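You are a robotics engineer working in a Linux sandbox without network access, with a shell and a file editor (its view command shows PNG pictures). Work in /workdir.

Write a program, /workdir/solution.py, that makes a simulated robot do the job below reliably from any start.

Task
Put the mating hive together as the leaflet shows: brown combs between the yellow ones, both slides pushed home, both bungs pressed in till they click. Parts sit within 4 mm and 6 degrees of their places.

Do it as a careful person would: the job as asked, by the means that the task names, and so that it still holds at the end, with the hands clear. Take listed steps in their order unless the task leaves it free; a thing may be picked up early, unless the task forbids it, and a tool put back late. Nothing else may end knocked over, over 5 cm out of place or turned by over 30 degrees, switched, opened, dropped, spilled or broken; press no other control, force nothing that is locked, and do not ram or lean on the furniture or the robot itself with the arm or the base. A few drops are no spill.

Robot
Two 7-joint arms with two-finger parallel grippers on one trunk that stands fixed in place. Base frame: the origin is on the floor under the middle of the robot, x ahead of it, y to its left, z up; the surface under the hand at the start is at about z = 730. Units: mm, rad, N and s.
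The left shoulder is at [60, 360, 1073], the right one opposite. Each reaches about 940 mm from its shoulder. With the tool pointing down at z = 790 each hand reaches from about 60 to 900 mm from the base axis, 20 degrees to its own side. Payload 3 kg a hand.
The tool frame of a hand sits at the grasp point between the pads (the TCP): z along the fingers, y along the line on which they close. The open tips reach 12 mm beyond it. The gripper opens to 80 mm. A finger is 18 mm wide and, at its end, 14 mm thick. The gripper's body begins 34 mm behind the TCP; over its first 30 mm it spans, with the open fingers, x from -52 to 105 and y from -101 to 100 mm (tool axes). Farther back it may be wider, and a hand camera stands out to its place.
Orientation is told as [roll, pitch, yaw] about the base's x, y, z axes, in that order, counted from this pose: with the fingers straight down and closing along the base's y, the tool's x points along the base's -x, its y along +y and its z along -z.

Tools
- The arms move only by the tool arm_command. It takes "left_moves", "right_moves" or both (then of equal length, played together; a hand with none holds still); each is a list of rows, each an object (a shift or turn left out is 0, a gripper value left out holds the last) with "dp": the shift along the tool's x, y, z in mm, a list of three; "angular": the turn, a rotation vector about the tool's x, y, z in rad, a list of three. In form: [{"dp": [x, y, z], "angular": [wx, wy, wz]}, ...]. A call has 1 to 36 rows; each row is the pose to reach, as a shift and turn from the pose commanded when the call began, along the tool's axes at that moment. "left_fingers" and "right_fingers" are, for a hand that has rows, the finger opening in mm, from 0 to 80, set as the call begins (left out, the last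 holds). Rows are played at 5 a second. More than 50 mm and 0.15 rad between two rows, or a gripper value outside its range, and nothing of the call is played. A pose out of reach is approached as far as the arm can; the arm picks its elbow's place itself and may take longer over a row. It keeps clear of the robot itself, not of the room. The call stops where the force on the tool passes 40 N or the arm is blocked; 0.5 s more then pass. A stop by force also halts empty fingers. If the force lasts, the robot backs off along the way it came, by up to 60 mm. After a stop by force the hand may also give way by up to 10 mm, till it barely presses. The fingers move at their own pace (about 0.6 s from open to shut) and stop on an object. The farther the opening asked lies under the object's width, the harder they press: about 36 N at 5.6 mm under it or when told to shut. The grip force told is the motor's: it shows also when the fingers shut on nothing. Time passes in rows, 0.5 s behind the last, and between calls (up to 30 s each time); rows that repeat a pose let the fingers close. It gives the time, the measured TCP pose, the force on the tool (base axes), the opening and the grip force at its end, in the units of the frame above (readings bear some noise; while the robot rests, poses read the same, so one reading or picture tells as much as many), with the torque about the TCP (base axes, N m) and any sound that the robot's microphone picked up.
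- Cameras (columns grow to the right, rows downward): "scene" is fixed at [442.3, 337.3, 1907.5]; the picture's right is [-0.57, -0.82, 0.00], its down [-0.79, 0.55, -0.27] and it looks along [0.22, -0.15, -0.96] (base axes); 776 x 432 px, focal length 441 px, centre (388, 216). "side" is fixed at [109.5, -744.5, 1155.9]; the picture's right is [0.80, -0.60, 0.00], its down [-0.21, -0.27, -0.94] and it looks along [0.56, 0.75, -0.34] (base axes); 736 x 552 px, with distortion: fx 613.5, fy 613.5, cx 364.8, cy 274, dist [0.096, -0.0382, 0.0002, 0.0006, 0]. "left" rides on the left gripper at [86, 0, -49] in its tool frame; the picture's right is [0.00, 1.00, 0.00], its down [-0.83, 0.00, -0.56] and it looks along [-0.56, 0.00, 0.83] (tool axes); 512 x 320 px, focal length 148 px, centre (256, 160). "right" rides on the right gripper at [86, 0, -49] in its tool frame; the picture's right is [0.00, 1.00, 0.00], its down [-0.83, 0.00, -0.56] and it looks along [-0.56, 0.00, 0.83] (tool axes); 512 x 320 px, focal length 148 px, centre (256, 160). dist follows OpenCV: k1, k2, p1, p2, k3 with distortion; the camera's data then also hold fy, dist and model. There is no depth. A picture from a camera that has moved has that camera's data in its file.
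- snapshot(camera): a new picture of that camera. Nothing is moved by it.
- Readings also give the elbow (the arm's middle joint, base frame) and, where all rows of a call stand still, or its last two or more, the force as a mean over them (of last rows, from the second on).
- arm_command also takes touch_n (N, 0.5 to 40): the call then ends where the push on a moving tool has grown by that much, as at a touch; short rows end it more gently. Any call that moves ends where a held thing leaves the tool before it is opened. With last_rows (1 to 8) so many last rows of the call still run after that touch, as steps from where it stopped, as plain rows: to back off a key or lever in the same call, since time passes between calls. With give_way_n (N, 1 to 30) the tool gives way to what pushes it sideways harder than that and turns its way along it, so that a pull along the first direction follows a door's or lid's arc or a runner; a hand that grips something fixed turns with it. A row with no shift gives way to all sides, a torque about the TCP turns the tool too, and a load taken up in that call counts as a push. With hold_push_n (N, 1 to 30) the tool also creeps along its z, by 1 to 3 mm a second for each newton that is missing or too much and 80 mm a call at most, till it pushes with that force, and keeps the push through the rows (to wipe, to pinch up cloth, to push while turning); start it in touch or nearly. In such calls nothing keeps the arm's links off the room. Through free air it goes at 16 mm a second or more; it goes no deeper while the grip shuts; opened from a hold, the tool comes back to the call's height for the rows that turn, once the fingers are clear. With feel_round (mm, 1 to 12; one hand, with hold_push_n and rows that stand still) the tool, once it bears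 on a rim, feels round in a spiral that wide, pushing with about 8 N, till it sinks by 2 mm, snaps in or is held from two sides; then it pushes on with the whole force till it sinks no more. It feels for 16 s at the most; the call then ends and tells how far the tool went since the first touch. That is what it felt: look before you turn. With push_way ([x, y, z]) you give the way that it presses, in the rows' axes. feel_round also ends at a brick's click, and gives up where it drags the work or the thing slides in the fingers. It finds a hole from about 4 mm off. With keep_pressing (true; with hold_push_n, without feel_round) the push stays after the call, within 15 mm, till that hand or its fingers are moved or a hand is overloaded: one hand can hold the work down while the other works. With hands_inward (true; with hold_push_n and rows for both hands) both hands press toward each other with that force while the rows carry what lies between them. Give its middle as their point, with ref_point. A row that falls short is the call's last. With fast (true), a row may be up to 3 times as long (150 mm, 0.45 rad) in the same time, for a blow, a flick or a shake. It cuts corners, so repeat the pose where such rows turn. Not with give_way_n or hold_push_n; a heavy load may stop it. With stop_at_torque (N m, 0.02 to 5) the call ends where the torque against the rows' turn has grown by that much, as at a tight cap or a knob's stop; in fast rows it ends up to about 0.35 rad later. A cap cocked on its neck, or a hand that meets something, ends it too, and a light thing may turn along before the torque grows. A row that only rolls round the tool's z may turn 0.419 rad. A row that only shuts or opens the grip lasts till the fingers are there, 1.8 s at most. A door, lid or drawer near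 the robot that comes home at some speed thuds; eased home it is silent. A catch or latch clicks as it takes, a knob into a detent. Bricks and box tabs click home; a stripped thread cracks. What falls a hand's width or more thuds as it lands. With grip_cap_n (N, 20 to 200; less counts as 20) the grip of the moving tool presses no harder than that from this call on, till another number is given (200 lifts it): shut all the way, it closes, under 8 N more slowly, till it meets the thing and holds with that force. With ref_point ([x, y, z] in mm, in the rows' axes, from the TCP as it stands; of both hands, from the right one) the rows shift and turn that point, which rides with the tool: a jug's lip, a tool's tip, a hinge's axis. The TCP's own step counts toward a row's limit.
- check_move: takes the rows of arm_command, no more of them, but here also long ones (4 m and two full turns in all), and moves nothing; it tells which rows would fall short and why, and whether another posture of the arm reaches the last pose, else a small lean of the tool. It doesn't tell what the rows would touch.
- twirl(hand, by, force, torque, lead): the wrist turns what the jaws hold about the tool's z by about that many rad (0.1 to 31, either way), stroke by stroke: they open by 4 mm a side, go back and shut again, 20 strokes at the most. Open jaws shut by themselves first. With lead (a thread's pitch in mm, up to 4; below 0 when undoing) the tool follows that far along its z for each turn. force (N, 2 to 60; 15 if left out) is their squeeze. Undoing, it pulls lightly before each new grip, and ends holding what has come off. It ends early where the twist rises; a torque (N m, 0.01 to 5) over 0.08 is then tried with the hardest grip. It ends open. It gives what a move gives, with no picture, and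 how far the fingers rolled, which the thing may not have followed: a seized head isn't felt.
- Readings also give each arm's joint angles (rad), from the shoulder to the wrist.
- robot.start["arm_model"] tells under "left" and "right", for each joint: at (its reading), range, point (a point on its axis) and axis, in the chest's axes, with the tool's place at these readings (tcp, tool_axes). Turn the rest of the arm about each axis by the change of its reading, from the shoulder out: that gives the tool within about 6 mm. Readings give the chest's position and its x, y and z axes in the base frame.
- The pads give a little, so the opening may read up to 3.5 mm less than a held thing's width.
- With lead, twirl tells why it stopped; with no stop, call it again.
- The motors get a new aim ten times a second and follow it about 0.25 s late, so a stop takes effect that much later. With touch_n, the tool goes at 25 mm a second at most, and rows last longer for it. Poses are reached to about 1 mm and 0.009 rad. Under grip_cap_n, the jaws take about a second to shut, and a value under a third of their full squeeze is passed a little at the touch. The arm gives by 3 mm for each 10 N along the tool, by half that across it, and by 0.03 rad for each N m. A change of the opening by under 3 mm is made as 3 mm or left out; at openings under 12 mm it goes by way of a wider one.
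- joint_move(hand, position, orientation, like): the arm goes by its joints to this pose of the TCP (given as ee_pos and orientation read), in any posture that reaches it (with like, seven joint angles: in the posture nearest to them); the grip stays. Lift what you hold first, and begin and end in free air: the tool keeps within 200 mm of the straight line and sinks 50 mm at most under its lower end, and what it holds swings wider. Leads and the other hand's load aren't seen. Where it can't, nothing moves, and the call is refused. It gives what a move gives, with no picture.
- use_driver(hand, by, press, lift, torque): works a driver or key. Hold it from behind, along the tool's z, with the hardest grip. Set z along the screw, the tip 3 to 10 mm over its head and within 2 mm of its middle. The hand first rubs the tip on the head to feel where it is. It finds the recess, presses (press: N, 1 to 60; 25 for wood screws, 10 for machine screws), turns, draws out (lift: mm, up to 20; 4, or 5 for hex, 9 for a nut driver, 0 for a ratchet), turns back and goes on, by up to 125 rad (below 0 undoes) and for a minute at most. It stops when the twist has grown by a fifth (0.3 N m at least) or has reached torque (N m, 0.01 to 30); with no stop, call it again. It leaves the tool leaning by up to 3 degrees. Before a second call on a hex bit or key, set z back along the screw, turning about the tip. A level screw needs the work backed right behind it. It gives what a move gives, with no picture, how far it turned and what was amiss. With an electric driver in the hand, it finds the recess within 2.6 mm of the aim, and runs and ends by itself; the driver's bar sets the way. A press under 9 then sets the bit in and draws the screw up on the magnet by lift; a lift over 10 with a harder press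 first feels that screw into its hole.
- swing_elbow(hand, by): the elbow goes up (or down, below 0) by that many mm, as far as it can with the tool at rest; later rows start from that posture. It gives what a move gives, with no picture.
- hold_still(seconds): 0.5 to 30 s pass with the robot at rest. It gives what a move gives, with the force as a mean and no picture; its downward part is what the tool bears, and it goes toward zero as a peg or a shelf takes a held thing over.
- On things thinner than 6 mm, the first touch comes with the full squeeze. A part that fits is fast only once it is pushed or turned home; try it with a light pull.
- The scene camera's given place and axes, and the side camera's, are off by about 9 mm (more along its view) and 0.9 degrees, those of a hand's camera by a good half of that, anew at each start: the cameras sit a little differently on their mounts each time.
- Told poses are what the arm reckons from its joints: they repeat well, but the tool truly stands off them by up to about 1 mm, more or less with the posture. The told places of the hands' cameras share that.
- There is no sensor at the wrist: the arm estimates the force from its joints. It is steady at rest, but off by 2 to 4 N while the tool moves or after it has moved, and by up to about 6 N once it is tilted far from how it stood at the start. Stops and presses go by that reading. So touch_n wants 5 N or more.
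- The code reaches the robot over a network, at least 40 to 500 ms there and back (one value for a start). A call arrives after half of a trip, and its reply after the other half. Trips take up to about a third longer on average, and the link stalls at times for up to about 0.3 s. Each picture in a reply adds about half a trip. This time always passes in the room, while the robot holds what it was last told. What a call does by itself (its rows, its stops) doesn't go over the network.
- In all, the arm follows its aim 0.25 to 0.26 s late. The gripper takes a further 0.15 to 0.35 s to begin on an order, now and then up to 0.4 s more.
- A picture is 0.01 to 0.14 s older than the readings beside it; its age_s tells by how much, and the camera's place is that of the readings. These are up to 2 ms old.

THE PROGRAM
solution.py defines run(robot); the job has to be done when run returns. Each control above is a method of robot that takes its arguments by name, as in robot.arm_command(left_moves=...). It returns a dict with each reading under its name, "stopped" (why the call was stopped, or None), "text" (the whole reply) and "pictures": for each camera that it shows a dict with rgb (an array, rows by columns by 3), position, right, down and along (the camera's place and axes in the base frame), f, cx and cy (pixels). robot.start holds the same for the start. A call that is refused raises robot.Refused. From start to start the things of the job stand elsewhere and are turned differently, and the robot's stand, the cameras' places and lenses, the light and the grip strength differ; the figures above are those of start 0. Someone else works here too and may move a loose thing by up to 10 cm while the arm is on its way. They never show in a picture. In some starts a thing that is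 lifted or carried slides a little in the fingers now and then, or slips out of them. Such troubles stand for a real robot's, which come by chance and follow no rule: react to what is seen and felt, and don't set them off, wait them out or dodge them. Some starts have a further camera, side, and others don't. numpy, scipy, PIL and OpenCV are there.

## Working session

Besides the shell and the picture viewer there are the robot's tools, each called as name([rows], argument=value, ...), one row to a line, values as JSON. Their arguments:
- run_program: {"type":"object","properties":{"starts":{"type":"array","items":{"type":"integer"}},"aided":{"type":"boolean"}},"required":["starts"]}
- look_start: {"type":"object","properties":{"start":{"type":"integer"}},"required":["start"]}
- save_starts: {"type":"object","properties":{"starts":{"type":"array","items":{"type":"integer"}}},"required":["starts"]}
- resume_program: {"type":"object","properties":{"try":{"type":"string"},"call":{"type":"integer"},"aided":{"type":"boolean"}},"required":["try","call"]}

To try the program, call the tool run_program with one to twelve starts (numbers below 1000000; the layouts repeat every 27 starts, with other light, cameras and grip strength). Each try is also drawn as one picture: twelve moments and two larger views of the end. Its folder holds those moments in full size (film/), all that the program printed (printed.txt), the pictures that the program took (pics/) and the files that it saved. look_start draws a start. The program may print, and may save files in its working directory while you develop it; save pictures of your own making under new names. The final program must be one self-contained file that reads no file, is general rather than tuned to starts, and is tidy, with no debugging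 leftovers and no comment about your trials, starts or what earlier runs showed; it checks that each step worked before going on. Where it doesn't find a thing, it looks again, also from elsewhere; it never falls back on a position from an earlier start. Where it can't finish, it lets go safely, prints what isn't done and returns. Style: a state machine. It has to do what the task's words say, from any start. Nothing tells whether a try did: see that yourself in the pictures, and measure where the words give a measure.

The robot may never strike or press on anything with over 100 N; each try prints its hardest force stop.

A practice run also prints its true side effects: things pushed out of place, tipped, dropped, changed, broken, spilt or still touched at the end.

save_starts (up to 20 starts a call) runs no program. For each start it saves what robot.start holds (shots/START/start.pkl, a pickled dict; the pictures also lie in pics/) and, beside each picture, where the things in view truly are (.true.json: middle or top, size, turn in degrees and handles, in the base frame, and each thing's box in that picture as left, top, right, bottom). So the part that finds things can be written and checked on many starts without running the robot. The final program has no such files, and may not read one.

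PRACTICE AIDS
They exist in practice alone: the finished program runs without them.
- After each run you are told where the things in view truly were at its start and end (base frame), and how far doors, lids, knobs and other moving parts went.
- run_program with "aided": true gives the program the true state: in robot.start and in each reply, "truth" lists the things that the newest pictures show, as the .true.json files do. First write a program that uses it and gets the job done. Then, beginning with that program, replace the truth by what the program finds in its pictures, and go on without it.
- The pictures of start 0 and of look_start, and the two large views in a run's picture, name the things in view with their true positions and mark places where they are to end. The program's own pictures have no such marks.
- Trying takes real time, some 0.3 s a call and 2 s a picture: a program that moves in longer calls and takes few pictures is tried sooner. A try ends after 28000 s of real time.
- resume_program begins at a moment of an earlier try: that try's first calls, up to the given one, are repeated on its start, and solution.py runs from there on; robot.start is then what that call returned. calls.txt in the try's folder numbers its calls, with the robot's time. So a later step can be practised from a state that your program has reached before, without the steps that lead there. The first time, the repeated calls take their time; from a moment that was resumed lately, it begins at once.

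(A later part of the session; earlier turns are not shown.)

```bash
cd /workdir && cat src/d_hunt.py src/e_arm.py
```

```text
class Hunt:
    """Searches for a fallen thing, however it lies, by the colours and edges that the known things don't explain."""

    def __init__(self, kind, views, known):
        self.kind, self.shape, self.views, self.known = kind, SHAPES[kind], views, known
        self.random = np.random.default_rng(0)
        self.skin = self.random.permutation(len(self.shape.skin))[:70]
        self.rims = self.random.permutation(np.flatnonzero(np.prod(self.shape.edge_sides, 1).sum(1) < 0.85))[:70]
        grids = [np.stack(np.meshgrid(*(np.arange(0, n, 2.0) for n in view.size)), -1) for view in views]
        casts = [[a.reshape(grid.shape[:2]) for a in view.cast(known, grid.reshape(-1, 2))[:2]] for view, grid in zip(views, grids)]
        self.reaches, colours = zip(*casts)
        self.stains = self._stains(colours)
        self.lines = [self._lines(view, *cast) for view, cast in zip(views, casts)]

    def _stains(self, colours):
        """How much likelier each pixel's colour is on the fallen thing than on what should be there."""
        pitch = np.array([0.1, 0.025, 0.05]) * (2 if self.kind in ("gate", "grid", "roof") else 1)
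        cells = [(colour, *np.clip(cv2.blur(view.logs, (3, 3))[::2, ::2] / pitch + 16.5, 0, 31).astype(int).transpose(2, 0, 1))
                 for view, colour in zip(self.views, colours)]
        tally = np.zeros((len(COLOURS), 32, 32, 32))
        for cell in cells:
            np.add.at(tally, cell, 1)
        usual = gaussian_filter(tally, (0, 1, 1, 1)) / (tally.sum((1, 2, 3), keepdims=True) + 1)
        grid, own = (np.moveaxis(np.indices((32, 32, 32)), 0, -1) - 16) * pitch, 0
        for k, (name, (mean, spread)) in enumerate(PAINTS.items()):
            misses = ((grid - mean) / spread) ** 2
            usual[k] *= np.exp(-misses[..., 1:].sum(-1) / 4)
            own = own + (name in LOOKS[self.kind]) * np.exp(-misses.sum(-1) / 2) * (pitch / spread).prod() / 16
        evidence = (own - usual - 1e-6) / (own + usual + 1e-5)
        evidence[ROBOT] = 0
        return [evidence[cell] for cell in cells]

    def _lines(self, view, reach, colour):
        """The edges that aren't those of known things: complex numbers whose angle is twice the edge's."""
        slopes = [cv2.Sobel(view.logs * np.float32([1, 2.5, 1.5]), -1, dx, 1 - dx) / 8 for dx in (1, 0)]
        lines = -((slopes[0] + 1j * slopes[1]) ** 2).sum(2)
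        lines /= abs(lines) + 0.03 ** 2
        lines = gaussian_filter(lines, 1.3)[::2, ::2]
        known = sum(cv2.morphologyEx(np.float32(layer), cv2.MORPH_GRADIENT, np.ones((3, 3))) for layer in (colour, np.log(reach) * 8))
        if self.kind == "bung":  # It has no long straight edges.
            lines *= 1.5 * np.clip(1.05 - abs(gaussian_filter(lines, 4)) / (gaussian_filter(abs(lines), 4) + 1e-3), 0, 0.67)
        return lines * np.where(known > 0.9, 0.2, 1) * (colour != ROBOT)

    def _shown(self, points):
        """For each view: the points' pixels, their cells in its maps, the ways to it, and how much each counts."""
        for view, reach in zip(self.views, self.reaches):
            pixels, inside = view.project(points)
            cells = tuple(np.moveaxis((pixels[..., ::-1] * inside[..., None] / 2 + 0.5).astype(int), -1, 0))
            way = view.pose[:3, 3] - points
            distance = np.sqrt(np.einsum("...i,...i", way, way))
            yield pixels, cells, way / distance[..., None], (inside & (distance < reach[cells] + 3)) * 250 / np.maximum(distance, 250)

    def _score(self, middles, turns, edges=1.0):
        shape, axes = self.shape, turns.as_matrix().transpose(0, 2, 1)
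        skin, normals = (shape.skin[self.skin] - shape.middle) @ axes + middles[:, None], shape.skin_normals[self.skin] @ axes
        score = -np.maximum(TABLE - skin[..., 2].min(1), 0) / 40
        for stains, (_, cells, ways, weight) in zip(self.stains, self._shown(skin)):
            score += (stains[cells] * weight * np.maximum(np.einsum("...i,...i", ways, normals), 0)).mean(1) * (0.3 if self.kind == "bung" else 1)
        if edges:
            rims = (shape.edge_points[self.rims] - shape.middle) @ axes + middles[:, None]
            ahead = rims + shape.edge_ways[self.rims] @ axes
            sides = [shape.edge_sides[self.rims, k] @ axes for k in (0, 1)]
            for view, lines, (pixels, cells, ways, weight) in zip(self.views, self.lines, self._shown(rims)):
                along = (view.project(ahead)[0] - pixels) @ [1, -1j]
                facing = np.maximum(*(np.einsum("...i,...i", ways, side) for side in sides)) > 0
                score += edges * (((lines[cells] * along ** 2).real / (abs(along) ** 2 + 0.01) - 0.08) * weight * facing).mean(1)
        return score

    def poses(self, last, radius, likely, count=1600):
        """The poses round the last known one that explain the most, by a random search that narrows down."""
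        shape, random = self.shape, self.random
        points = np.r_[last[:2, 3], TABLE + 80] + random.uniform(-1, 1, (200000, 3)) * (radius, radius, 80)
        points = points[points[:, 0] > MAP_X[0] + 30]
        maps = [gaussian_filter(abs(lines), 2) * 3 + stains * 0.3 if self.kind == "bung" else stains for lines, stains in zip(self.lines, self.stains)]
        promise = sum(layer[cells] * weight for layer, (_, cells, _, weight) in zip(maps, self._shown(points)))
        middles = random.permutation(points[np.argsort(-promise)[:int(count * shape.radius / 10)]])[:count]
        quats = Rotation.from_matrix(last[:3, :3]).as_quat() + random.normal(size=(count, 4)) * np.geomspace(0.1, 10, count)[:, None]
        for k, pose in enumerate(likely):
            middles[k::12] = apply(pose, shape.middle) + random.normal(size=middles[k::12].shape) * 12
            quats[k::12] = Rotation.from_matrix(pose[:3, :3]).as_quat() + random.normal(size=quats[k::12].shape) * 0.08
        turns = Rotation.from_quat(quats)
        for stage, spread in enumerate((1.0, 0.6, 0.35, 0.2, 0.1)):
            edges = stage / 2 + (self.kind == "bung")
            scores = self._score(middles, turns, edges)
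            for _ in range(12 + 14 * stage):
                steps = random.normal(size=(len(scores), 6)) * spread * random.random((len(scores), 1))
                trial = middles + steps[:, :3] * shape.radius / 3, Rotation.from_rotvec(steps[:, 3:] / 2) * turns
                tried = self._score(*trial, edges)
                better = (tried > scores)[:, None]
                middles, scores = np.where(better, trial[0], middles), np.maximum(scores, tried)
                turns = Rotation.from_quat(np.where(better, trial[1].as_quat(), turns.as_quat()))
            keep, quats = [], turns.as_quat()
            for k in np.argsort(-scores):  # The best ones go on, but only a few at each spot and none twice.
                near = np.linalg.norm(middles[keep] - middles[k], axis=1) < shape.radius / 2
                if near.sum() < len(scores) / 8 and not (near & (abs(quats[keep] @ quats[k]) > 0.99)).any():
                    keep.append(k)
            keep = keep[:len(scores) // 2]
            middles, turns = middles[keep], turns[keep]
        return [frame(middle, axes) @ shift(*-shape.middle) for middle, axes in zip(middles, turns.as_matrix())]

    def _merit(self, pose):
        return self._score(apply(pose, [self.shape.middle]), Rotation.from_matrix(pose[None, :3, :3]))[0]

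    def rated(self, pose):
        """A candidate that is fitted from that pose, after how well its edges and paints hold, less what it overlaps."""
        thing = Thing(self.kind, pose)
        fit({thing: stiffness(pose, 8, 10)}, nearest_views(self.views, thing, 5), self.known + [thing], (7, 4, 2))
        thing.paint = self._merit(thing.pose)
        overlap = -min(gap(self.shape, thing.pose, other.shape, other.pose, 0) for other in self.known)
        newness = max(thing.paint + 0.2, 0.01) ** (1.0 if self.kind == "bung" else 0.3)
        return (thing.match + thing.weakest) * newness * thing.seen ** 0.15 * 0.95 ** max(overlap - 3, 0), thing

    def _gaps(self, pose):
        """How much else than plain green shows where a queen grid at that pose has its top band."""
        band = apply(pose, list(itertools.product([0], range(-36, 37, 3), (87, 90, 93))))
        total, weights = 4.5, 10
        for view, lines, (pixels, cells, ways, weight) in zip(self.views, self.lines, self._shown(band)):
            hues, weight = read(view.logs, pixels[None])[0, :, 1:] - PAINTS["green"][0][1:], weight * (ways @ pose[:3, 0]) ** 2
            total, weights = total + (np.linalg.norm(hues, axis=1) + 0.3 * abs(lines[cells])) @ weight, weights + weight.sum()
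        return total / weights - 0.015 * pose[2, 2]

    def find(self, last, radius, likely=()):
        """The best candidate within that radius of the last known pose."""
        pool = [self.rated(pose) for pose in self.poses(last, radius, likely)[:40]]
        for count in (4, 2, 1):
            pool.sort(key=lambda entry: -entry[0])
            for _, thing in pool[:count]:
                turned = [thing.pose @ about(self.shape.middle, frame([0, 0, 0], axes)) for axes in Rotation.create_group("O").as_matrix()]
                jolted = [thing.pose @ about(self.shape.middle, twist(self.random.normal(size=6) * (4, 4, 4, 0.1, 0.1, 0.1))) for _ in range(4)]
                pool += map(self.rated, sorted(turned, key=self._merit)[-8:] + jolted)
        thing = max(pool, key=lambda entry: entry[0])[1]
        if self.kind == "grid":  # Its outline is all but square.
            turned = [thing.pose @ about(self.shape.middle, turn("x", angle)) for angle in (0, 90, 180, 270)]
            thing = self.rated(min(turned, key=self._gaps))[1]
        elif self.kind == "bung":  # It is round, so its x axis can be taken to point downward.
            thing.pose = min((thing.pose @ turn("z", angle) for angle in range(0, 360, 2)), key=lambda pose: pose[2, 0])
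        thing.rests = stands_on_bench(thing.pose)
        return thing

# ---------------------------------------------------------------- the arms

SIDE = {"left": 1, "right": -1}
OTHER = {"left": "right", "right": "left"}
UPPER_ARM, FOREARM, WRIST_OFFSET, HAND_LENGTH = 326.6, 392.8, 88.0, 207.0
FULL_STRETCH = 713.0
TWIST_RANGE = (-195.0, 105.0)


class Trouble(Exception):
    """A step didn't go as planned."""


def tool_pose(x, y, z, yaw=0.0, tilt=0.0):
    """Fingers down, turned by yaw, and tilted away from the hand camera's side."""
    return shift(x, y, z) @ turn("z", yaw) @ turn("y", -tilt) @ TOOL_DOWN


class Posture:
    """How an arm with its elbow up reaches a tool pose."""

    def __init__(self, hand, tool):
        self.hand, self.tool = hand, tool
        self.shoulder = np.array([60.0, 360.0 * SIDE[hand], 1073.0])
        z = tool[:3, 2]
        flange = tool[:3, 3] - HAND_LENGTH * z
        forearm = (flange - self.shoulder) * [1, 1, 0]
        for _ in range(5):
            link = forearm - (forearm @ z) * z
            self.link = link / (np.sqrt(link @ link) + 1e-9)
            self.wrist = flange - WRIST_OFFSET * self.link
            line = self.wrist - self.shoulder
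            self.stretch, level = np.sqrt(line @ line), np.hypot(line[0], line[1])
            cosine = (FOREARM ** 2 + self.stretch ** 2 - UPPER_ARM ** 2) / (2 * FOREARM * self.stretch)
            slope = np.arctan2(line[2], level) - np.arccos(min(cosine, 1))
            outward = line * [1, 1, 0] / level
            forearm = outward * np.cos(slope - 0.212) + UP * np.sin(slope - 0.212)
        self.elbow = self.wrist - FOREARM * (outward * np.cos(slope) + UP * np.sin(slope))
        self.bend = np.degrees(np.arccos(np.clip(forearm @ z, -1, 1)))
        lift = outward * -np.sin(slope - 0.212) + UP * np.cos(slope - 0.212)
        self.roll = np.degrees(np.arccos(np.clip(-unit(z - (z @ forearm) * forearm) @ lift, -1, 1)))
        turned = np.degrees(np.arctan2(-self.link @ tool[:3, 1], -self.link @ tool[:3, 0])) * SIDE[hand]
        self.twist = (turned + 225) % 360 - 225

    @property
    def feasible(self):
        return (330 < self.stretch < FULL_STRETCH and 8 < self.bend < 160 and self.roll < 95
                and TWIST_RANGE[0] < self.twist < TWIST_RANGE[1])

    @property
    def strain(self):
        """Zero for an easy posture, about one next to a limit."""
        excess = [(self.stretch - 680) / 30, (35 - self.bend) / 25, (self.roll - 45) / 40,
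                  (self.twist - 80) / 30, (-170 - self.twist) / 30]
        return float((np.maximum(excess, 0) ** 2).sum())

    def balls(self):
        """Centres and radii of balls that cover the wrist and the forearm."""
        flange = self.wrist + WRIST_OFFSET * self.link
        centres = [flange + self.tool[:3, 2] * k for k in (-30, 30, 85)] + list(np.linspace(self.wrist, self.elbow, 6))
        return np.array(centres), np.array([58, 58, 56, 85, 80, 72, 72, 72, 80])

    def twisted(self, twist):
        return self.tool @ turn("z", (self.twist - twist) * SIDE[self.hand])


def within_reach(hand, tool):
    """The pose, drawn in toward the shoulder if it is too far out."""
    for _ in range(2):
        posture = Posture(hand, tool)
        excess = max(posture.stretch - FULL_STRETCH + 2, 0)
        tool = shift(*(unit((posture.shoulder - posture.wrist) * [1, 1, 0]) * excess)) @ tool
    return tool


def sweep(hand, start, end, step=20.0):
    """Poses from start to end on a straight line, turning the way round that the wrist allows."""
    twists = Posture(hand, start).twist, Posture(hand, end).twist
    axis = np.cross(start[:3, 2], end[:3, 2])
    tip = unit(axis) * np.arctan2(np.linalg.norm(axis), start[:3, 2] @ end[:3, 2])
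    count = int(max(apart(start, end)[0] / step, abs(twists[1] - twists[0]) * 4 / step,
                    np.degrees(np.linalg.norm(tip)) * 4 / step)) + 1
    poses = []
    for share in np.arange(1, count) / count:
        tool = twist(np.r_[0, 0, 0, tip * share]) @ start
        tool[:3, 3] = start[:3, 3] + (end[:3, 3] - start[:3, 3]) * share
        poses.append(Posture(hand, within_reach(hand, tool)).twisted(twists[0] + (twists[1] - twists[0]) * share))
    return poses + [end]


def paced(start, poses, pace, spin):
    """Rows along a path of poses: at most pace mm and spin degrees each, eased at both ends."""
    path = [start] + list(poses)
    marks = np.cumsum([0] + [max(d / pace, a / spin, 1e-6) for d, a in map(apart, path, path[1:])])
    count = int(np.ceil(marks[-1] + min(marks[-1], 2.0)))
    speeds = np.minimum(np.minimum(np.arange(1, count + 1), np.arange(count, 0, -1)) / 3, 1)
    rows = []
    for mark in np.cumsum(speeds) / speeds.sum() * marks[-1]:
        k = min(max(np.searchsorted(marks, mark), 1), len(marks) - 1)
        rows.append(between(path[k - 1], path[k], (mark - marks[k - 1]) / (marks[k] - marks[k - 1])))
    return rows


class Arms:
    """The robot's controls in terms of poses in the base frame."""

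    def __init__(self, robot):
        self.robot, self.reply = robot, robot.start
        self.mounts = {camera: np.eye(4) for camera in HANDS + ("scene",)}
        self.aims = {hand: self.tool(hand) for hand in HANDS}
        self.clicks = 0

    def tool(self, hand):
        axes = Rotation.from_euler("xyz", self.reply[hand + "_orientation"]).as_matrix()
        return frame(self.reply[hand + "_ee_pos"], axes) @ TOOL_DOWN

    def opening(self, hand):
        return self.reply[hand + "_opening"]

    def wound_up(self, hand):
        """Whether the shoulder's joints have crept far round against each other."""
        return max(abs(self.reply[hand + "_joint angles"][k]) for k in (0, 2)) > 1.3

    def raise_elbow(self, hand):
        """With the elbow back and out to the side, the shoulder would wind itself up on the next long reach."""
        _, nod, swivel, *_ = self.reply[hand + "_joint angles"]
        if nod < 0 and abs(np.sin(nod) * np.sin(swivel)) > 0.28 and not self.wound_up(hand):
            self.reply = self.robot.swing_elbow(hand=hand, by=45)
            self.aims[hand] = self.tool(hand)

    def unwind(self, hand):
        """Changes to the plain posture for the present pose; gives whether that was possible."""
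        swing, nod, swivel, *rest = self.reply[hand + "_joint angles"]
        like = [np.radians(wrap(np.degrees(swing + swivel))), nod * np.cos(swivel), 0.0, *rest]
        try:
            self.reply = self.robot.joint_move(hand=hand, position=list(self.reply[hand + "_ee_pos"]), like=like,
                                               orientation=list(self.reply[hand + "_orientation"]))
        except self.robot.Refused:
            return False
        self.aims[hand] = self.tool(hand)
        return True

    def play(self, hand, rows, fingers=None, **options):
        """Plays rows of poses; gives the reason if the arm stopped on the way."""
        for first in range(0, len(rows), 36):
            batch = rows[first:first + 36]
            steps = [untwist(inverse(self.aims[hand]) @ row) for row in batch]
            order = {hand + "_moves": [{"dp": s[:3].tolist(), "angular": s[3:].tolist()} for s in steps]}
            if fingers is not None:
                order[hand + "_fingers"] = float(fingers)
            self.reply = self.robot.arm_command(**order, **options)
            self.clicks += any(line.startswith("heard") and ("snap" in line or "click" in line)
                               for line in self.reply["text"].splitlines())
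            miss = max(apart(self.tool(hand), batch[-1]))
            stopped = self.reply["stopped"] or ("out of reach" if "out of reach" in self.reply["text"] and miss > 6 else None)
            # Rows count from the commanded pose, round which the joints' friction scatters the measured one.
            self.aims[hand] = between(batch[-1], self.tool(hand), 1.0 if stopped or miss > 3 else 0.3)
            if stopped:
                return stopped
        return None

    def move(self, hand, *poses, pace=35.0, spin=6.0, **options):
        rows = paced(self.aims[hand], poses, pace, spin)
        return self.play(hand, rows + rows[-1:], **options)

    def travel(self, hand, *poses, **options):
        """A move through what should be free air."""
        stopped = self.move(hand, *poses, **options)
        if stopped:
            raise Trouble(f"the {hand} arm stopped: {stopped}")

    def fingers(self, hand, opening):
        """Sets the fingers, once more if a stop halted them; gives the opening reached."""
        for _ in range(3):
            if not self.play(hand, [self.aims[hand]] * 4, fingers=opening):
                break
        return self.opening(hand)

    def snapshot(self, camera):
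        picture = self.robot.snapshot(camera=camera)["pictures"][camera]
        return View(camera, picture, self.mounts, {hand: self.tool(hand) for hand in HANDS},
                    {hand: self.opening(hand) for hand in HANDS})
```

```bash
cd /workdir && sed -n 1,300p src/f_plan.py
```

```text
# ------------------------------------------------------------------ planning

@dataclass(eq=False)
class Grip:
    """The tool's pose in a thing's frame, the thing's width there, and how wide the fingers come to it."""
    pose: np.ndarray
    width: float
    opening: float
    cost: float

    @cached_property
    def corners(self):
        """The corners of the open hand, in the thing's frame."""
        return np.vstack([apply(pose, shape.corners) for shape, pose in hand_bodies(self.pose, self.opening)])


Transfer = namedtuple("Transfer", "thing hand grip place track", defaults=[None])
Pull = namedtuple("Pull", "thing hand press way")
Push = namedtuple("Push", "thing hand poke")
FLIPS = (np.eye(4), HALF_TURN)
HOVER = 70.0
BENCH_EDGE = 545.0
TIPS = {"gate": -76, "bung": 17}  # How far out of an attitude of rest a part can be let go, to tip into it.
SLOT_WAYS = {"rack": ((108, 0), [(9, 2)]), "block": ((30, 0), [(20, 14)])}


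class Place:
    """Where a thing is to go: a pose on a host (or on the bench), and the way in as shifts from it.

    A plain number stands for a shift outward.  The catches are the stretches on which the thing could snag.
    A thing that is let go leaning tips into the settled pose."""

    def __init__(self, host, pose, way=(10, 0), catches=(), outward=UP, settled=None):
        self.host, self.pose, self.catches = host, pose, catches
        self.settled = pose if settled is None else settled
        self.outward = np.array(outward, float)
        self.way = [self.outward * offset if np.isscalar(offset) else np.array(offset, float) for offset in way]

    def at(self, offset=(0, 0, 0)):
        return (self.host.pose if self.host else np.eye(4)) @ shift(*offset) @ self.pose

    def miss(self, pose):
        """How far out of this place a thing at that pose is, and how far to the side of the way in."""
        offset = (self.host.pose[:3, :3].T if self.host else np.eye(3)) @ (pose - self.at())[:3, 3]
        return offset @ self.outward, offset - offset @ self.outward * self.outward


def present_place(thing):
    """The place in which a thing stands, for putting it back."""
    if not thing.host:
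        return Place(None, thing.pose)
    return Place(thing.host, inverse(thing.host.pose) @ thing.pose, *SLOT_WAYS[thing.host.kind])


def pinch(x, y, tip, yaw, tilt):
    """The tool pose that has the fingers' lowest corner at that height."""
    angle = np.radians(tilt)
    return tool_pose(x, y, tip + 12.6 * np.cos(angle) + 9.5 * abs(np.sin(angle)), yaw, tilt)


def poking(point, way, tool):
    """The pose, turned like tool, at which shut fingertips that come that way touch the point."""
    edge = apply(tool, [9.5 * np.clip(10 * tool[:3, 0] @ way, -1, 1), 0, 12])
    return shift(*(point - edge)) @ tool


def fan(x, y, tip, yaw, width, opening, tilts=(0, 10, 20, 30), cost=0.0):
    """Grips from above, with the hand tilted either way."""
    return [Grip(pinch(x, y, tip, yaw + side, way * tilt), width, opening, cost + 0.5 * (tilt / 30) ** 2)
            for tilt in tilts for way in (1, -1)[:1 + (tilt > 0)] for side in (0, 180)]


def slanted(x, z, lean, width, opening, cost=0.0, turned=np.eye(4)):
    """The two grips that close along y, with the hand leaning by that angle."""
    return [Grip(turned @ tool_pose(x, 0, z, 0, lean) @ flip, width, opening, cost) for flip in FLIPS]


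def round_rim(half, height, width, opening, inset=8):
    """Grips on the two faces of a plate, all round its rim."""
    grips = []
    for y, z in set(itertools.product((-1, 0, 1), repeat=2)) - {(0, 0)}:
        depth, spread = (inset, 60) if y and z else (inset - 4, 30)
        anchor = shift(0, y * (half - depth), height / 2 + z * (height / 2 - depth)) @ turn("x", np.degrees(np.arctan2(-y, z)))
        for lean in range(-spread, spread + 1, 15):
            grips += slanted(0, 0, lean, width, opening, abs(lean) / 100, anchor @ turn("z", 90))
    return grips


def by_lugs():
    """Grips on a lug of a frame that lies flat."""
    return [grip for end in (-1, 1) for face in (-1, 1) for lean, out, up in ((20, 64.5, 7.6), (30, 65.5, 8.2), (40, 66.2, 8.3))
            for grip in slanted(0, 0, end * lean, 10, 26, lean / 60,
                                shift(face * up, end * out, 87) @ turn("y", 90 * face) @ turn("z", -90))]


GRIPS = {
    "body": [grip for y in (-62, 62) for x in (-88, -45, 0, 36, 90) for grip in fan(x, y, 88, 0, 14, 36, (0, 15), abs(x) / 200)],
    "floor": [Grip(tool_pose(0, -24.5, 17, 90, tilt), 22.6, 45, (tilt - 22) / 20) for tilt in (22, 27)]
    + fan(0, -20.5, 4, 90, 22.6, 45, (0,), 1.0),
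    "gate": [grip for lean in (5, 15, 25, 35, 45, 55, 70, 90, 110)
             for grip in slanted(-18.5, 70 if lean < 30 else 67, lean, 15.2, 34, 0.5 * ((lean - 25) / 30) ** 2)]
    + [replace(grip, pose=turn("y", -90) @ grip.pose) for grip in fan(65.5, 0, 3.5, 90, 17, 34, (0, 12, 24, 34), 2)],
    "grid": fan(0, 0, 82, 90, 3.8, 24),
    "feeder": fan(0, 0, 78, 0, 8, 30, (0, 8, 16, 24)),
    "comb": fan(0, 0, 77, 90, 16, 28, (0, 10, 20, 28, 35)) + fan(0, 0, 83, 90, 16, 22.5, cost=1.0),
    "foundation": fan(0, 0, 85.5, 90, 16, 28, (0, 10, 20, 28, 35)) + fan(0, 0, 85.5, 90, 16, 22.5, cost=1.0),
    "crown": fan(0, 0, 11.5, 0, 14.6, 40) + fan(0, 0, 11.5, 90, 54, 78, cost=0.2),
    "bung": [grip for yaw in range(0, 180, 30) for grip in fan(0, 0, 10.5, yaw, 33.6, 56, (0, 15, 28))],
    "roof": fan(0, 0, 70, 0, 17.6, 42, (0, 10, 20, 30)),
}
# For a part that has fallen over: further grips, and the attitudes in which it can rest halfway to upright.
RESCUES = {
    "gate": ([grip for x, z, opening in ((0, 58, 76), (0, 64, 68), (5, 28, 70)) for lean in range(-132, 130, 12)
              for grip in slanted(x, z, lean, 59.6, opening, (76 - opening) / 20)]
             + [replace(grip, cost=grip.cost + 1) for grip in round_rim(29.8, 74, 4, 26)], [turn("y", GATE_RESTS[1])]),
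    "grid": (round_rim(54, 104, 3.8, 26, 10), [turn("x", 90), turn("x", -90)]),
    "feeder": (round_rim(51, 98.4, 46.2, 68, 12) + [grip for way in (-1, 1) for lean in (36, 42, 50)
                                                    for grip in slanted(way * 3, 92, way * lean, 8, 28)],
               [turn("x", 90), turn("x", -90)]),
    "bung": ([grip for yaw in range(0, 360, 30) for lean in (42, 48, 62, 75, 90, 105, 120, 133)
              for grip in slanted(0, 0, lean, 33.6, 56, 0, shift(z=16 if lean < 90 else 7) @ turn("z", yaw)
                                  @ turn("y", -lean) @ shift(z=3) @ turn("y", lean))]
             + [grip for yaw in range(0, 180, 15) for grip in fan(0, 0, 13, yaw, 33.6, 44, (0, 20), 1.0)], [turn("y", 90)]),
    **dict.fromkeys(FRAMES, (round_rim(50, 92, 15.4, 32) + by_lugs() + fan(0, 0, 87.5, 90, 16, 26, cost=1.0),
                             [turn("x", 82.4), turn("x", -82.4)])),
}
# Where shut fingertips can push a part home, in the axes of its host and from its origin, and at what cost.
POKES = {"floor": [(poking(np.array([x, y, z]), np.array([0, 1, 0]), tool_pose(0, 0, 0, 90 + yaw, tilt) @ flip),
                    abs(x) / 50 + abs(yaw) / 40 + abs(tilt - 28) / 30)
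                   for x, y, z in ((0, -30.7, 11), (-50, -7.3, 9), (50, -7.3, 9))
                   for yaw in (0, -20, 20) for tilt in (16, 28, 36) for flip in FLIPS],
         "bung": [(poking(22.4 * UP, -UP, tool_pose(0, 0, 0, yaw, tilt)), abs(tilt) / 40)
                  for yaw in range(0, 360, 30) for tilt in (0, -15, 15, -28, 28)]}


def gap(one, pose, other, other_pose, limit):
    """The distance between two shapes, or the limit if they are farther apart."""
    relative = inverse(other_pose) @ pose
    if np.linalg.norm(apply(relative, one.middle) - other.middle) > one.radius + other.radius + limit:
        return limit
    least = limit
    for source, target, T in ((one, other, relative), (other, one, inverse(relative))):
        points = apply(T, source.shell)
        points = points[((points > target.low - limit - 4) & (points < target.high + limit + 4)).all(1)]
        if not len(points):
            break
        least = min(least, target.distance(points).min())
    return least


def shape_clear(shape, pose, things, margin):
    return all(gap(shape, pose, thing.shape, thing.pose, margin) >= margin for thing in things)


def hand_clear(hand, tool, opening, things, margin=0.5):
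    """Whether the fingers keep that margin from the bench and the things, and the rest of the arm a wider one."""
    for shape, pose in hand_bodies(tool, opening):
        room = margin if shape is FINGER else margin + 2.5
        if apply(pose, shape.corners)[:, 2].min() < TABLE + room or not shape_clear(shape, pose, things, room):
            return False
    centres, radii = Posture(hand, tool).balls()
    return all((thing.shape.distance(apply(inverse(thing.pose), centres)) > radii + margin).all()
               for thing in things if apply(thing.pose, thing.shape.corners)[:, 2].max() > (centres[:, 2] - radii).min())


def effort(hand, *tools):
    """The worst strain in these poses; infinite if the arm can't take one of them."""
    worst = 0.0
    for tool in tools:
        posture = tool[2, 2] < -0.3 and Posture(hand, tool)
        if not (posture and posture.feasible):
            return np.inf
        worst = max(worst, posture.strain)
    return worst


def winding(hand, start, end):
    """By how many degrees the wrist turns between two poses."""
    return abs(Posture(hand, end).twist - Posture(hand, start).twist)


def above(tool, height):
    """The pose from which a hand comes down to this one; a tilted hand goes the last bit along its fingers."""
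    steep = tool[2, 2] > -0.75 or abs(tool[2, 1]) > 0.15
    return shift(z=height) @ tool @ shift(z=-20 if steep else -7 * (tool[2, 2] > -0.97))


def shaft_clear(hand, tool, opening, things):
    """Whether a hand can come down to this pose."""
    shaft = [tool] + [above(tool, z) for z in (2, 10, 20, 40, HOVER, 110)]
    return all(hand_clear(hand, pose, opening, things) for pose in shaft)


def letting_go(thing, grip, place):
    """The opening at which a hand lets go."""
    return grip.width + 4 if thing.kind in FRAMES and place.host else grip.opening


def family(thing, things):
    """A thing with all that it carries."""
    return [thing] + [member for guest in things if guest.host is thing for member in family(guest, things)]


def without(things, *unwanted):
    return [thing for thing in things if thing not in unwanted]


class Planner:
    """Finds ways to move one thing, with all that it carries, among the others."""

    def __init__(self, thing, things, fallen=False):
        grips, attitudes = RESCUES[thing.kind] if fallen else ([], [])
        self.thing, self.grips, self.tip = thing, GRIPS[thing.kind] + grips, TIPS.get(thing.kind, 0) * fallen
        self.attitudes = attitudes + [turn("y", GATE_RESTS[0] if thing.kind == "gate" else 0)]
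        self.members = family(thing, things)
        self.others = without(things, *self.members)

    def copies(self, pose):
        """The thing and its guests as they would stand with the thing at that pose."""
        moved, copies = pose @ inverse(self.thing.pose), {}
        for member in self.members:
            copies[member] = Thing(member.kind, moved @ member.pose, host=copies.get(member.host))
        return list(copies.values())

    def options(self, poses, among=None):
        """The hands and grips whose arm can hold the thing in all these poses, easiest first."""
        if among is None:
            among = [(1.5 * self.thing.failed_grips.count((hand, grip)), hand, grip) for hand in HANDS for grip in self.grips]
        lowest = min(poses, key=lambda pose: pose[2, 3])[2]
        rated = [(max(cost, grip.cost + effort(hand, *(pose @ grip.pose for pose in poses))), hand, grip)
                 for cost, hand, grip in among if (grip.corners @ lowest[:3]).min() + lowest[3] > TABLE]
        return sorted((option for option in rated if option[0] < np.inf), key=lambda option: option[0])

    def takes(self, pose, among=None):
        return self.options([pose, shift(z=HOVER) @ pose], among)

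    def puts(self, place, among=None):
        return self.options([place.at(offset) for offset in place.way], among)

    def can_take(self, hand, grip, pose):
        return shaft_clear(hand, pose @ grip.pose, grip.opening, self.others + self.copies(pose))

    def can_put(self, hand, grip, place):
        end = place.at(place.way[-1])
        shares = () if place.settled is place.pose else (0.2, 0.4, 0.6)
        falling = [Thing(self.thing.kind, between(place.pose, place.settled, share)) for share in shares]
        if self.thing.kind == "gate" and place.host and place.host.kind == "body" and (grip.pose @ CAMERA)[0, 3] > 0:
            return False  # The wall would hide the gate from the hand's camera.
        return (shaft_clear(hand, end @ grip.pose, letting_go(self.thing, grip, place), self.others + self.copies(end) + falling)
                and all(hand_clear(hand, place.at(offset) @ grip.pose, grip.width, self.others) for offset in place.way))

    def way_free(self, place):
        """Whether the thing itself has room on its way in."""
        hive = place.host and (place.host.host or place.host)
        strangers = without(self.others, *family(hive, self.others)) if hive else self.others
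        return all(shape_clear(member.shape, member.pose, strangers, 3 if place.host else 14)
                   for offset in place.way for member in self.copies(place.at(offset)))

    def beginnings(self):
        """The hands and grips that can take the thing from where it is."""
        return (option for option in self.takes(self.thing.pose) if self.can_take(*option[1:], self.thing.pose))

    def endings(self, places):
        """The hands and grips that can put the thing in one of these places."""
        found, options = set(), [(*option, place) for place in filter(self.way_free, places) for option in self.puts(place)]
        for cost, hand, grip, place in sorted(options, key=lambda option: option[0]):
            if (hand, grip) not in found and self.can_put(hand, grip, place):
                found.add((hand, grip))
                yield cost, hand, grip

    def direct(self, places, pose=None):
        """The easiest transfer with one grip to any of these places, or None."""
        pose = self.thing.pose if pose is None else pose
        takes, can_take = self.takes(pose), lru_cache(None)(partial(self.can_take, pose=pose))
        options = [(cost + winding(hand, pose @ grip.pose, place.at() @ grip.pose) / 300, hand, grip, place)
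                   for place in places if self.way_free(place) for cost, hand, grip in self.puts(place, takes)]
        for _, hand, grip, place in sorted(options, key=lambda option: option[0]):
            if can_take(hand, grip) and self.can_put(hand, grip, place):
                return Transfer(self.thing, hand, grip, place)
        return None

    def spots(self):
        """Groups of places in which the thing could be set down, the handiest first."""
        rests = [resting(self.thing.kind, attitude) for attitude in self.attitudes]
        if self.thing.kind == "grid":
            return ([Place(block, slot @ flip @ rest, *SLOT_WAYS["block"]) for rest in rests for flip in FLIPS]
                    for block in self.others if block.kind == "block" for slot in BLOCK_SLOTS)
        spots = sorted(itertools.product(range(590, 760, 30), range(-320, 321, 40)),
                       key=lambda spot: np.hypot(3 * (spot[0] - 600), spot[1]))
        rests = [turn("z", yaw) @ rest for rest in rests for yaw in range(0, 360, 30)]
        return ([Place(None, on_table(x, y, 0) @ rest) for rest in rests
                 if x + apply(rest, self.thing.shape.corners)[:, 0].min() > BENCH_EDGE] for x, y in spots[:60])

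    def arrivals(self, place):
        """A place of rest, and if there is one, the place from which the thing tips into it."""
        if not self.tip or place.pose[2, 0] > 0.5:
            return [place]
        tip, corners = turn("y", self.tip), self.thing.shape.corners
```

```bash
cd /workdir && sed -n 301,570p src/f_plan.py
```

```text
        pivot = corners[apply(place.pose @ tip, corners)[:, 2].argmin()]
        return [place, Place(None, place.pose @ about(pivot, tip), settled=place.pose)]

    def rests(self, places, beginnings=None):
        """Free places, in reach of one of these beginnings, from which one grip takes the thing to one of these places."""
        endings = list(self.endings(places[:24]))
        for group in self.spots() if endings else ():
            rated = []
            for place in group:
                in_reach = beginnings is None or any(self.puts(arrival, beginnings) for arrival in self.arrivals(place))
                if in_reach and (place.host or self.way_free(place)):
                    options = (cost for cost, *option in self.takes(place.at(), endings)[:12] if self.can_take(*option, place.at()))
                    rated.append((next(options, np.inf), place))
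            yield from (place for cost, place in sorted(rated, key=lambda pair: pair[0]) if cost < 1.8)

    def relay(self, places):
        """A transfer to a place from which the thing can be taken on, or None."""
        beginnings = list(self.beginnings())
        rests = itertools.islice(self.rests(places, beginnings), 60 if beginnings else 0)
        for place in itertools.chain.from_iterable(map(self.arrivals, rests)):
            for _, hand, grip in self.puts(place, beginnings)[:6]:
                if self.can_put(hand, grip, place):
                    return Transfer(self.thing, hand, grip, place)
        return None

    def push(self, place):
        """The easiest way to push the thing home in that place, or None."""
        seat = place.host.pose @ shift(*place.pose[:3, 3])
        start = shift(*(max(place.miss(self.thing.pose)[0], 0) + 9) * place.host.pose[:3, :3] @ place.outward) @ seat
        rated = [(cost + effort(hand, seat @ poke, above(start @ poke, 45)), hand, poke)
                 for hand in HANDS for poke, cost in POKES[self.thing.kind]]
        for cost, hand, poke in sorted(rated, key=lambda option: option[0]):
            if (cost < np.inf and shaft_clear(hand, start @ poke, 0, self.others + [self.thing])
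                    and hand_clear(hand, seat @ poke, 0, self.others)):
                return Push(self.thing, hand, inverse(place.host.pose) @ seat @ poke)
        return None

    def find(self, places):
        """The next move that brings the thing toward one of these places, or None."""
        last_resort = self.rescue if self.thing.kind in RESCUES else self.pull
        return self.direct(places) or self.relay(places) or last_resort(places)

    def rescue(self, places):
        """A move toward setting the thing up again when the usual grips don't serve as it lies, or None."""
        rescuer = Planner(self.thing, self.others + self.members, fallen=True)
        rests = itertools.islice(self.rests(places), 36 * any(rescuer.beginnings()))
        rests = [place for rest in rests for place in rescuer.arrivals(rest)]
        return rescuer.direct(rests) or rescuer.relay(rests)

    def make_room(self, places):
        """A transfer that takes a loose neighbour out of the way, or None."""
        things, middle = self.others + self.members, self.thing.middle
        for other in sorted(self.others, key=lambda other: np.linalg.norm(other.middle - middle))[:5]:
            built_in = other.host and other.host.kind in ("body", "crown")
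            if other.kind in PARTS and not built_in and Planner(self.thing, without(things, other)).find(places):
                mover = Planner(other, things)
                return mover.direct([place for group in mover.spots() for place in group[::2]
                                     if np.linalg.norm(place.at()[:3, 3] - middle) > 130 + other.shape.radius][:120])
        return None

    def pull(self, places):
        """How to press on the ridge of a roof that is out of reach and slide it nearer, or None."""
        pose, pulls = self.thing.pose, []
        hand = "left" if pose[1, 3] > 0 else "right"
        shoulder = np.array([60, 360 * SIDE[hand], TABLE])
        for along in (0, -70, 70, -120, 120) if self.thing.kind == "roof" and any(self.endings(places)) else ():
            point = apply(pose, [along, 0, self.thing.shape.high[2]])
            heading = np.degrees(np.arctan2(*(point - shoulder)[1::-1]))
            presses = (pinch(*point + 4 * UP, heading, tilt) for tilt in (0, 10, 20, 30, 38, 45))
            press = next((press for press in presses if effort(hand, press, shift(z=HOVER) @ press) < 1
                          and shaft_clear(hand, press, 0, self.others + [self.thing])), None)
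            for angle in () if press is None else (0, 30, -30, 60, -60):
                step, moved = apply(turn("z", heading + angle), [-20, 0, 0]), pose
                for count in range(1, 9):
                    moved = towed(moved, along, step)
                    if not (shape_clear(self.thing.shape, moved, self.others, 12)
                            and hand_clear(hand, shift(*count * step) @ press, 0, self.others + self.copies(moved))):
                        break
                    pulls.append((count + abs(along) / 60, moved, Pull(self.thing, hand, press, count * step)))
        for _, moved, pull in sorted(pulls, key=lambda option: option[0]):
            if self.direct(places, moved) and self.direct(places, shift(x=15) @ moved):
                return pull
        return min(pulls, key=lambda option: np.linalg.norm(option[1][:3, 3] - shoulder), default=[None])[-1]


def towed(pose, along, step, gyration=140.0):
    """Where a thing slides to when a point on its x axis is moved by that step."""
    forward, sideways, _ = pose[:3, :3].T @ step
    share = sideways / (along ** 2 + gyration ** 2)
    return pose @ shift(forward, share * gyration ** 2) @ turn("z", np.degrees(share * along))


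def route(hand, start, end, opening, things, load=None):
    """A path up from start, across and down to end that is clear, for a load (in the tool's frame) too."""
    def free(tool):
        return ((load is None or shape_clear(load.shape, tool @ load.pose, things, 8)
                 and apply(tool @ load.pose, load.shape.corners)[:, 2].min() > TABLE + 5)
                and Posture(hand, tool).stretch < FULL_STRETCH + 2 and hand_clear(hand, tool, opening, things, 8))

    level = max(start[2, 3], end[2, 3])
    for rise in range(0, 260, 20):
        ends = [within_reach(hand, shift(z=level + rise - pose[2, 3]) @ pose) for pose in (start, end)]
        line = [ends[0]] + sweep(hand, *ends)
        for bulge in (0, 45, 90)[:1 + 2 * (len(line) > 6)]:
            path = [shift(x=-bulge * np.sin(np.pi * k / (len(line) - 1))) @ tool for k, tool in enumerate(line)]
            if all(free(path[k]) for k in np.argsort(np.arange(len(path)) * 0.618 % 1)):
                return path + [end]
    return None


def awkwardness(x, y, yaw, step):
    """How badly the body stands for that step.  The slides need room in front of it, the rest wants it near."""
    depth = x - (815 if step.kind in ("floor", "gate") else 730)
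    return (depth / 45) ** 2 + ((y + 15) / 60) ** 2 + (wrap(yaw + 90) / 20) ** 2


class Stands:
    """Where on the bench the body can be slid to, and by which way."""

    GRID = np.stack(np.meshgrid(np.arange(700, 1001, 10), np.arange(-260, 201, 10), np.arange(-180, 180, 5), indexing="ij"), -1)

    def __init__(self, body, things):
        self.body, self.planner, self.nodes = body, Planner(body, things), self.GRID.reshape(-1, 3)
        self.room = self._room()
        toll = 1 + (np.maximum(24 - self.room, 0) / 6) ** 3 + np.maximum(self.nodes[:, 0] - 890, 0) / 15
        index, links = np.arange(len(self.nodes)).reshape(self.GRID.shape[:3]), []
        for step in list(itertools.product((-1, 0, 1), repeat=3))[:13]:
            a, b = index.ravel(), np.roll(index, step, (0, 1, 2)).ravel()
            near = (abs(self.nodes[a, :2] - self.nodes[b, :2]) <= 10).all(1)
            links.append(np.c_[a, b, np.linalg.norm(step) * (toll[a] + toll[b]) / 2][near])
        a, b, length = np.vstack(links).T
        self.here = np.r_[body.pose[:2, 3], yaw_of(body.pose)]
        start = np.argmin(np.hypot(*(self.nodes[:, :2] - self.here[:2]).T) + abs(wrap(self.nodes[:, 2] - self.here[2])))
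        graph = csr_matrix((length, (a.astype(int), b.astype(int))), shape=(len(toll), len(toll)))
        self.cost, self.previous = dijkstra(graph, False, start, return_predecessors=True)

    def _room(self):
        """For each stand, the distance between the body's outline and the nearest other thing."""
        def cells(points):
            return np.clip((points[..., :2] - (400, -800)) / 2, 0, 799).round().astype(np.int32)

        free = np.ones((800, 800), np.uint8)
        for thing in self.planner.others:
            cv2.fillConvexPoly(free, cv2.convexHull(cells(apply(thing.pose, thing.shape.corners))), 0)
        distance = 2 * (cv2.distanceTransform(free, cv2.DIST_L2, 5) - cv2.distanceTransform(1 - free, cv2.DIST_L2, 5))
        outline = np.vstack([apply(member.pose, member.shape.edge_points[::3]) for member in self.planner.copies(np.eye(4))])
        outline = outline[(outline[:, 2] < 20) & ((abs(outline[:, :2]) > (135, 68)).any(1))]
        room = np.zeros(self.GRID.shape[:3])
        for k, yaw in enumerate(self.GRID[0, 0, :, 2]):
            where = cells(self.GRID[:, :, k, None, :2] + apply(turn("z", yaw), outline)[:, :2])
            room[:, :, k] = distance[where[..., 1], where[..., 0]].min(-1)
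        return room.ravel()

    def suits(self, node, step, part, direct):
        """Whether the step can be done with the body there, or a little off that stand."""
        for slack in ((3, 0, 0), (-3, 3, 0), (-3, -3, 0)):
            copies = self.planner.copies(on_table(*self.nodes[node] + slack))
            things = self.planner.others + copies
            if any(copy.kind == "floor" and not Planner(copy, things).push(leaflet()[0].places(copies[0])[0]) for copy in copies):
                return False
            mover, places = Planner(part, things), step.places(next(copy for copy in copies if copy.kind == step.host))
            if part not in self.planner.members and not (mover.direct(places) if direct else mover.find(places)):
                return False
        return True

    def better(self, step, part, gain=-np.inf):
        """The first drag toward a stand that suits the step and is by that gain less awkward, or None."""
        if part not in self.planner.members and (abs(apply(inverse(self.body.pose), part.middle)[:2]) < (136, 69)).all():
            return None  # It has fallen onto the body.
        rating = awkwardness(*self.nodes.T, step)
        allowed = (self.room > 9) & (self.cost > 0) & (abs(self.nodes[:, 2] + 90) <= 20)
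        allowed &= rating < awkwardness(*self.here, step) - gain
        goals = np.flatnonzero(allowed)
        goals = goals[np.argsort((rating + self.cost / 40 + np.maximum(20 - self.room, 0) / 10)[goals])]
        goal = next(itertools.chain((node for node in goals[:900] if self.suits(node, step, part, True)),
                                    (node for node in goals[:900:23] if self.suits(node, step, part, False))), None)
        return None if goal is None else self._drag(self._path(goal))

    def _path(self, node):
        nodes = [node]
        while self.previous[nodes[-1]] >= 0:
            nodes.append(self.previous[nodes[-1]])
        stands = np.vstack([self.here] + [self.nodes[k] for k in (nodes[:-1] or nodes)[::-1]])
        stands[:, 2] = np.unwrap(stands[:, 2], period=360)
        for _ in range(3):
            stands[1:-1] = (stands[:-2] + stands[1:-1] + stands[2:]) / 3
        return [on_table(*stand) for stand in stands]

    def _drag(self, path):
        """The grip that takes the body farthest along the path."""
        planner, rated = self.planner, []
        for _, hand, grip in planner.takes(path[0]):
            strains = list(itertools.takewhile(lambda strain: strain < 1.3, (effort(hand, pose @ grip.pose) for pose in path)))
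            if len(strains) > 1:
                rated.append((grip.cost + max(strains) - len(strains) - 3 * (len(strains) == len(path)), len(strains), hand, grip))
        for _, count, hand, grip in sorted(rated, key=lambda option: option[0]):
            if (planner.can_take(hand, grip, path[0]) and planner.can_take(hand, grip, path[count - 1])
                    and all(hand_clear(hand, pose @ grip.pose, grip.width, planner.others, 5) for pose in path[:count:2])):
                return Transfer(self.body, hand, grip, Place(None, path[count - 1]), path[1:count])
        return None


# ---------------------------------------------------------------- the leaflet

class Step:
    """One part's place in the hive, and how far the work on it has come."""

    def __init__(self, name, kind, seat, way, *catches, host="body", outward=UP):
        self.name, self.kind, self.seat, self.way, self.catches = name, kind, seat, way, catches
        self.host, self.outward = host, outward
        self.thing, self.done, self.clicked = None, False, False
        self.plans = self.pushes = self.setbacks = 0

    def places(self, host):
        turns = {"floor": (0,), "gate": (0,), "bung": range(0, 360, 30)}.get(self.kind, (0, 180))
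        return [Place(host, self.seat @ turn("z", angle), self.way, self.catches, self.outward) for angle in turns]

    def place(self):
        """The place that the step's part is nearest to."""
        return min(self.places(self.thing.host), key=lambda place: apart(place.at(), self.thing.pose)[1])

    def misses(self):
        """How far the part is out of its place, to the side of it, and turned from it."""
        if not (self.thing and self.thing.host and self.thing.host.kind == self.host):
            return np.inf, np.inf, np.inf
        place, pose = self.place(), self.thing.pose
        out, aside = place.miss(pose)
        return out, np.linalg.norm(aside), lean_of(pose) if self.kind == "bung" else apart(place.at(), pose)[1]

    def claim(self, thing, host):
        """Takes a dropped part as this step's if it has fallen into the step's place."""
        misses = [(np.linalg.norm(place.miss(thing.pose)[1]), abs(place.miss(thing.pose)[0]), apart(place.at(), thing.pose)[1])
                  for place in self.places(host)]
        if thing.kind == self.kind and any(aside < 5 and out < 9 and angle < 16 for aside, out, angle in misses):
            self.thing, thing.host, thing.rests = thing, host, False
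            self.done = self.seated()

    def entered(self):
        """Whether the part only wants a push."""
        out, aside, angle = self.misses()
        return self.kind in POKES and out < self.catches[-1][0] + 3 and aside < 5 and angle < 12

    def accept(self):
        """Notes the step as done.  All but the crown board is held in place more exactly than it can be measured."""
        self.done = True
        if self.kind != "crown":
            self.thing.pose = self.place().at()

    def seated(self, slack=0.0):
        """Whether the part is in its place; a bung must have clicked, or be right down after the hardest pushes."""
        out, aside, angle = self.misses()
        if self.kind == "bung":
            return (self.clicked or self.pushes > 2 and out < 1.2) and max(abs(out), aside) < 5
        return (-4 < out - slack < (1.8 if self.kind == "floor" else 3.0) and angle < 5.5
                and aside - slack < {"crown": 2.2, "grid": 5.0}.get(self.kind, 3.3))


def leaflet():
    return ([Step("floor slide", "floor", shift(0, -69, 8.7), [(0, -134, 25), 134, 70, 14], (128, 119), outward=(0, -1, 0)),
             Step("entrance slide", "gate", shift(-139, 0, 16.5), [(-10, 0, 66), 62, 0], (53, 47)),
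             Step("queen grid", "grid", shift(GROOVE, 0, 17), [120, 0], (94, 87)),
             Step("feeder", "feeder", shift(95.5, 0, 17), [120, 0], (108, 90))]
            + [Step(f"brown comb {k}", "comb", shift(NOTCHES[k], 0, 29), [108, 0], (14, 2)) for k in (2, 1, 3)]
            + [Step("yellow frame by the grid", "foundation", shift(NOTCHES[4], 0, 29), [108, 7.5], (14, 8)),
               Step("yellow frame by the entrance", "foundation", shift(NOTCHES[0], 0, 29), [108, 11.5], (14, 12)),
               Step("crown board", "crown", shift(0, 0, 125), [20, 0], (3, 2))]
            + [Step(f"bung {k + 1}", "bung", shift(x, 0, 0), [22, 0], (7, 5), host="crown") for k, x in enumerate(HOLES)]
            + [Step("roof", "roof", shift(0, 0, 111.5), [52, 0], (22, 17), (14, 9))])
```

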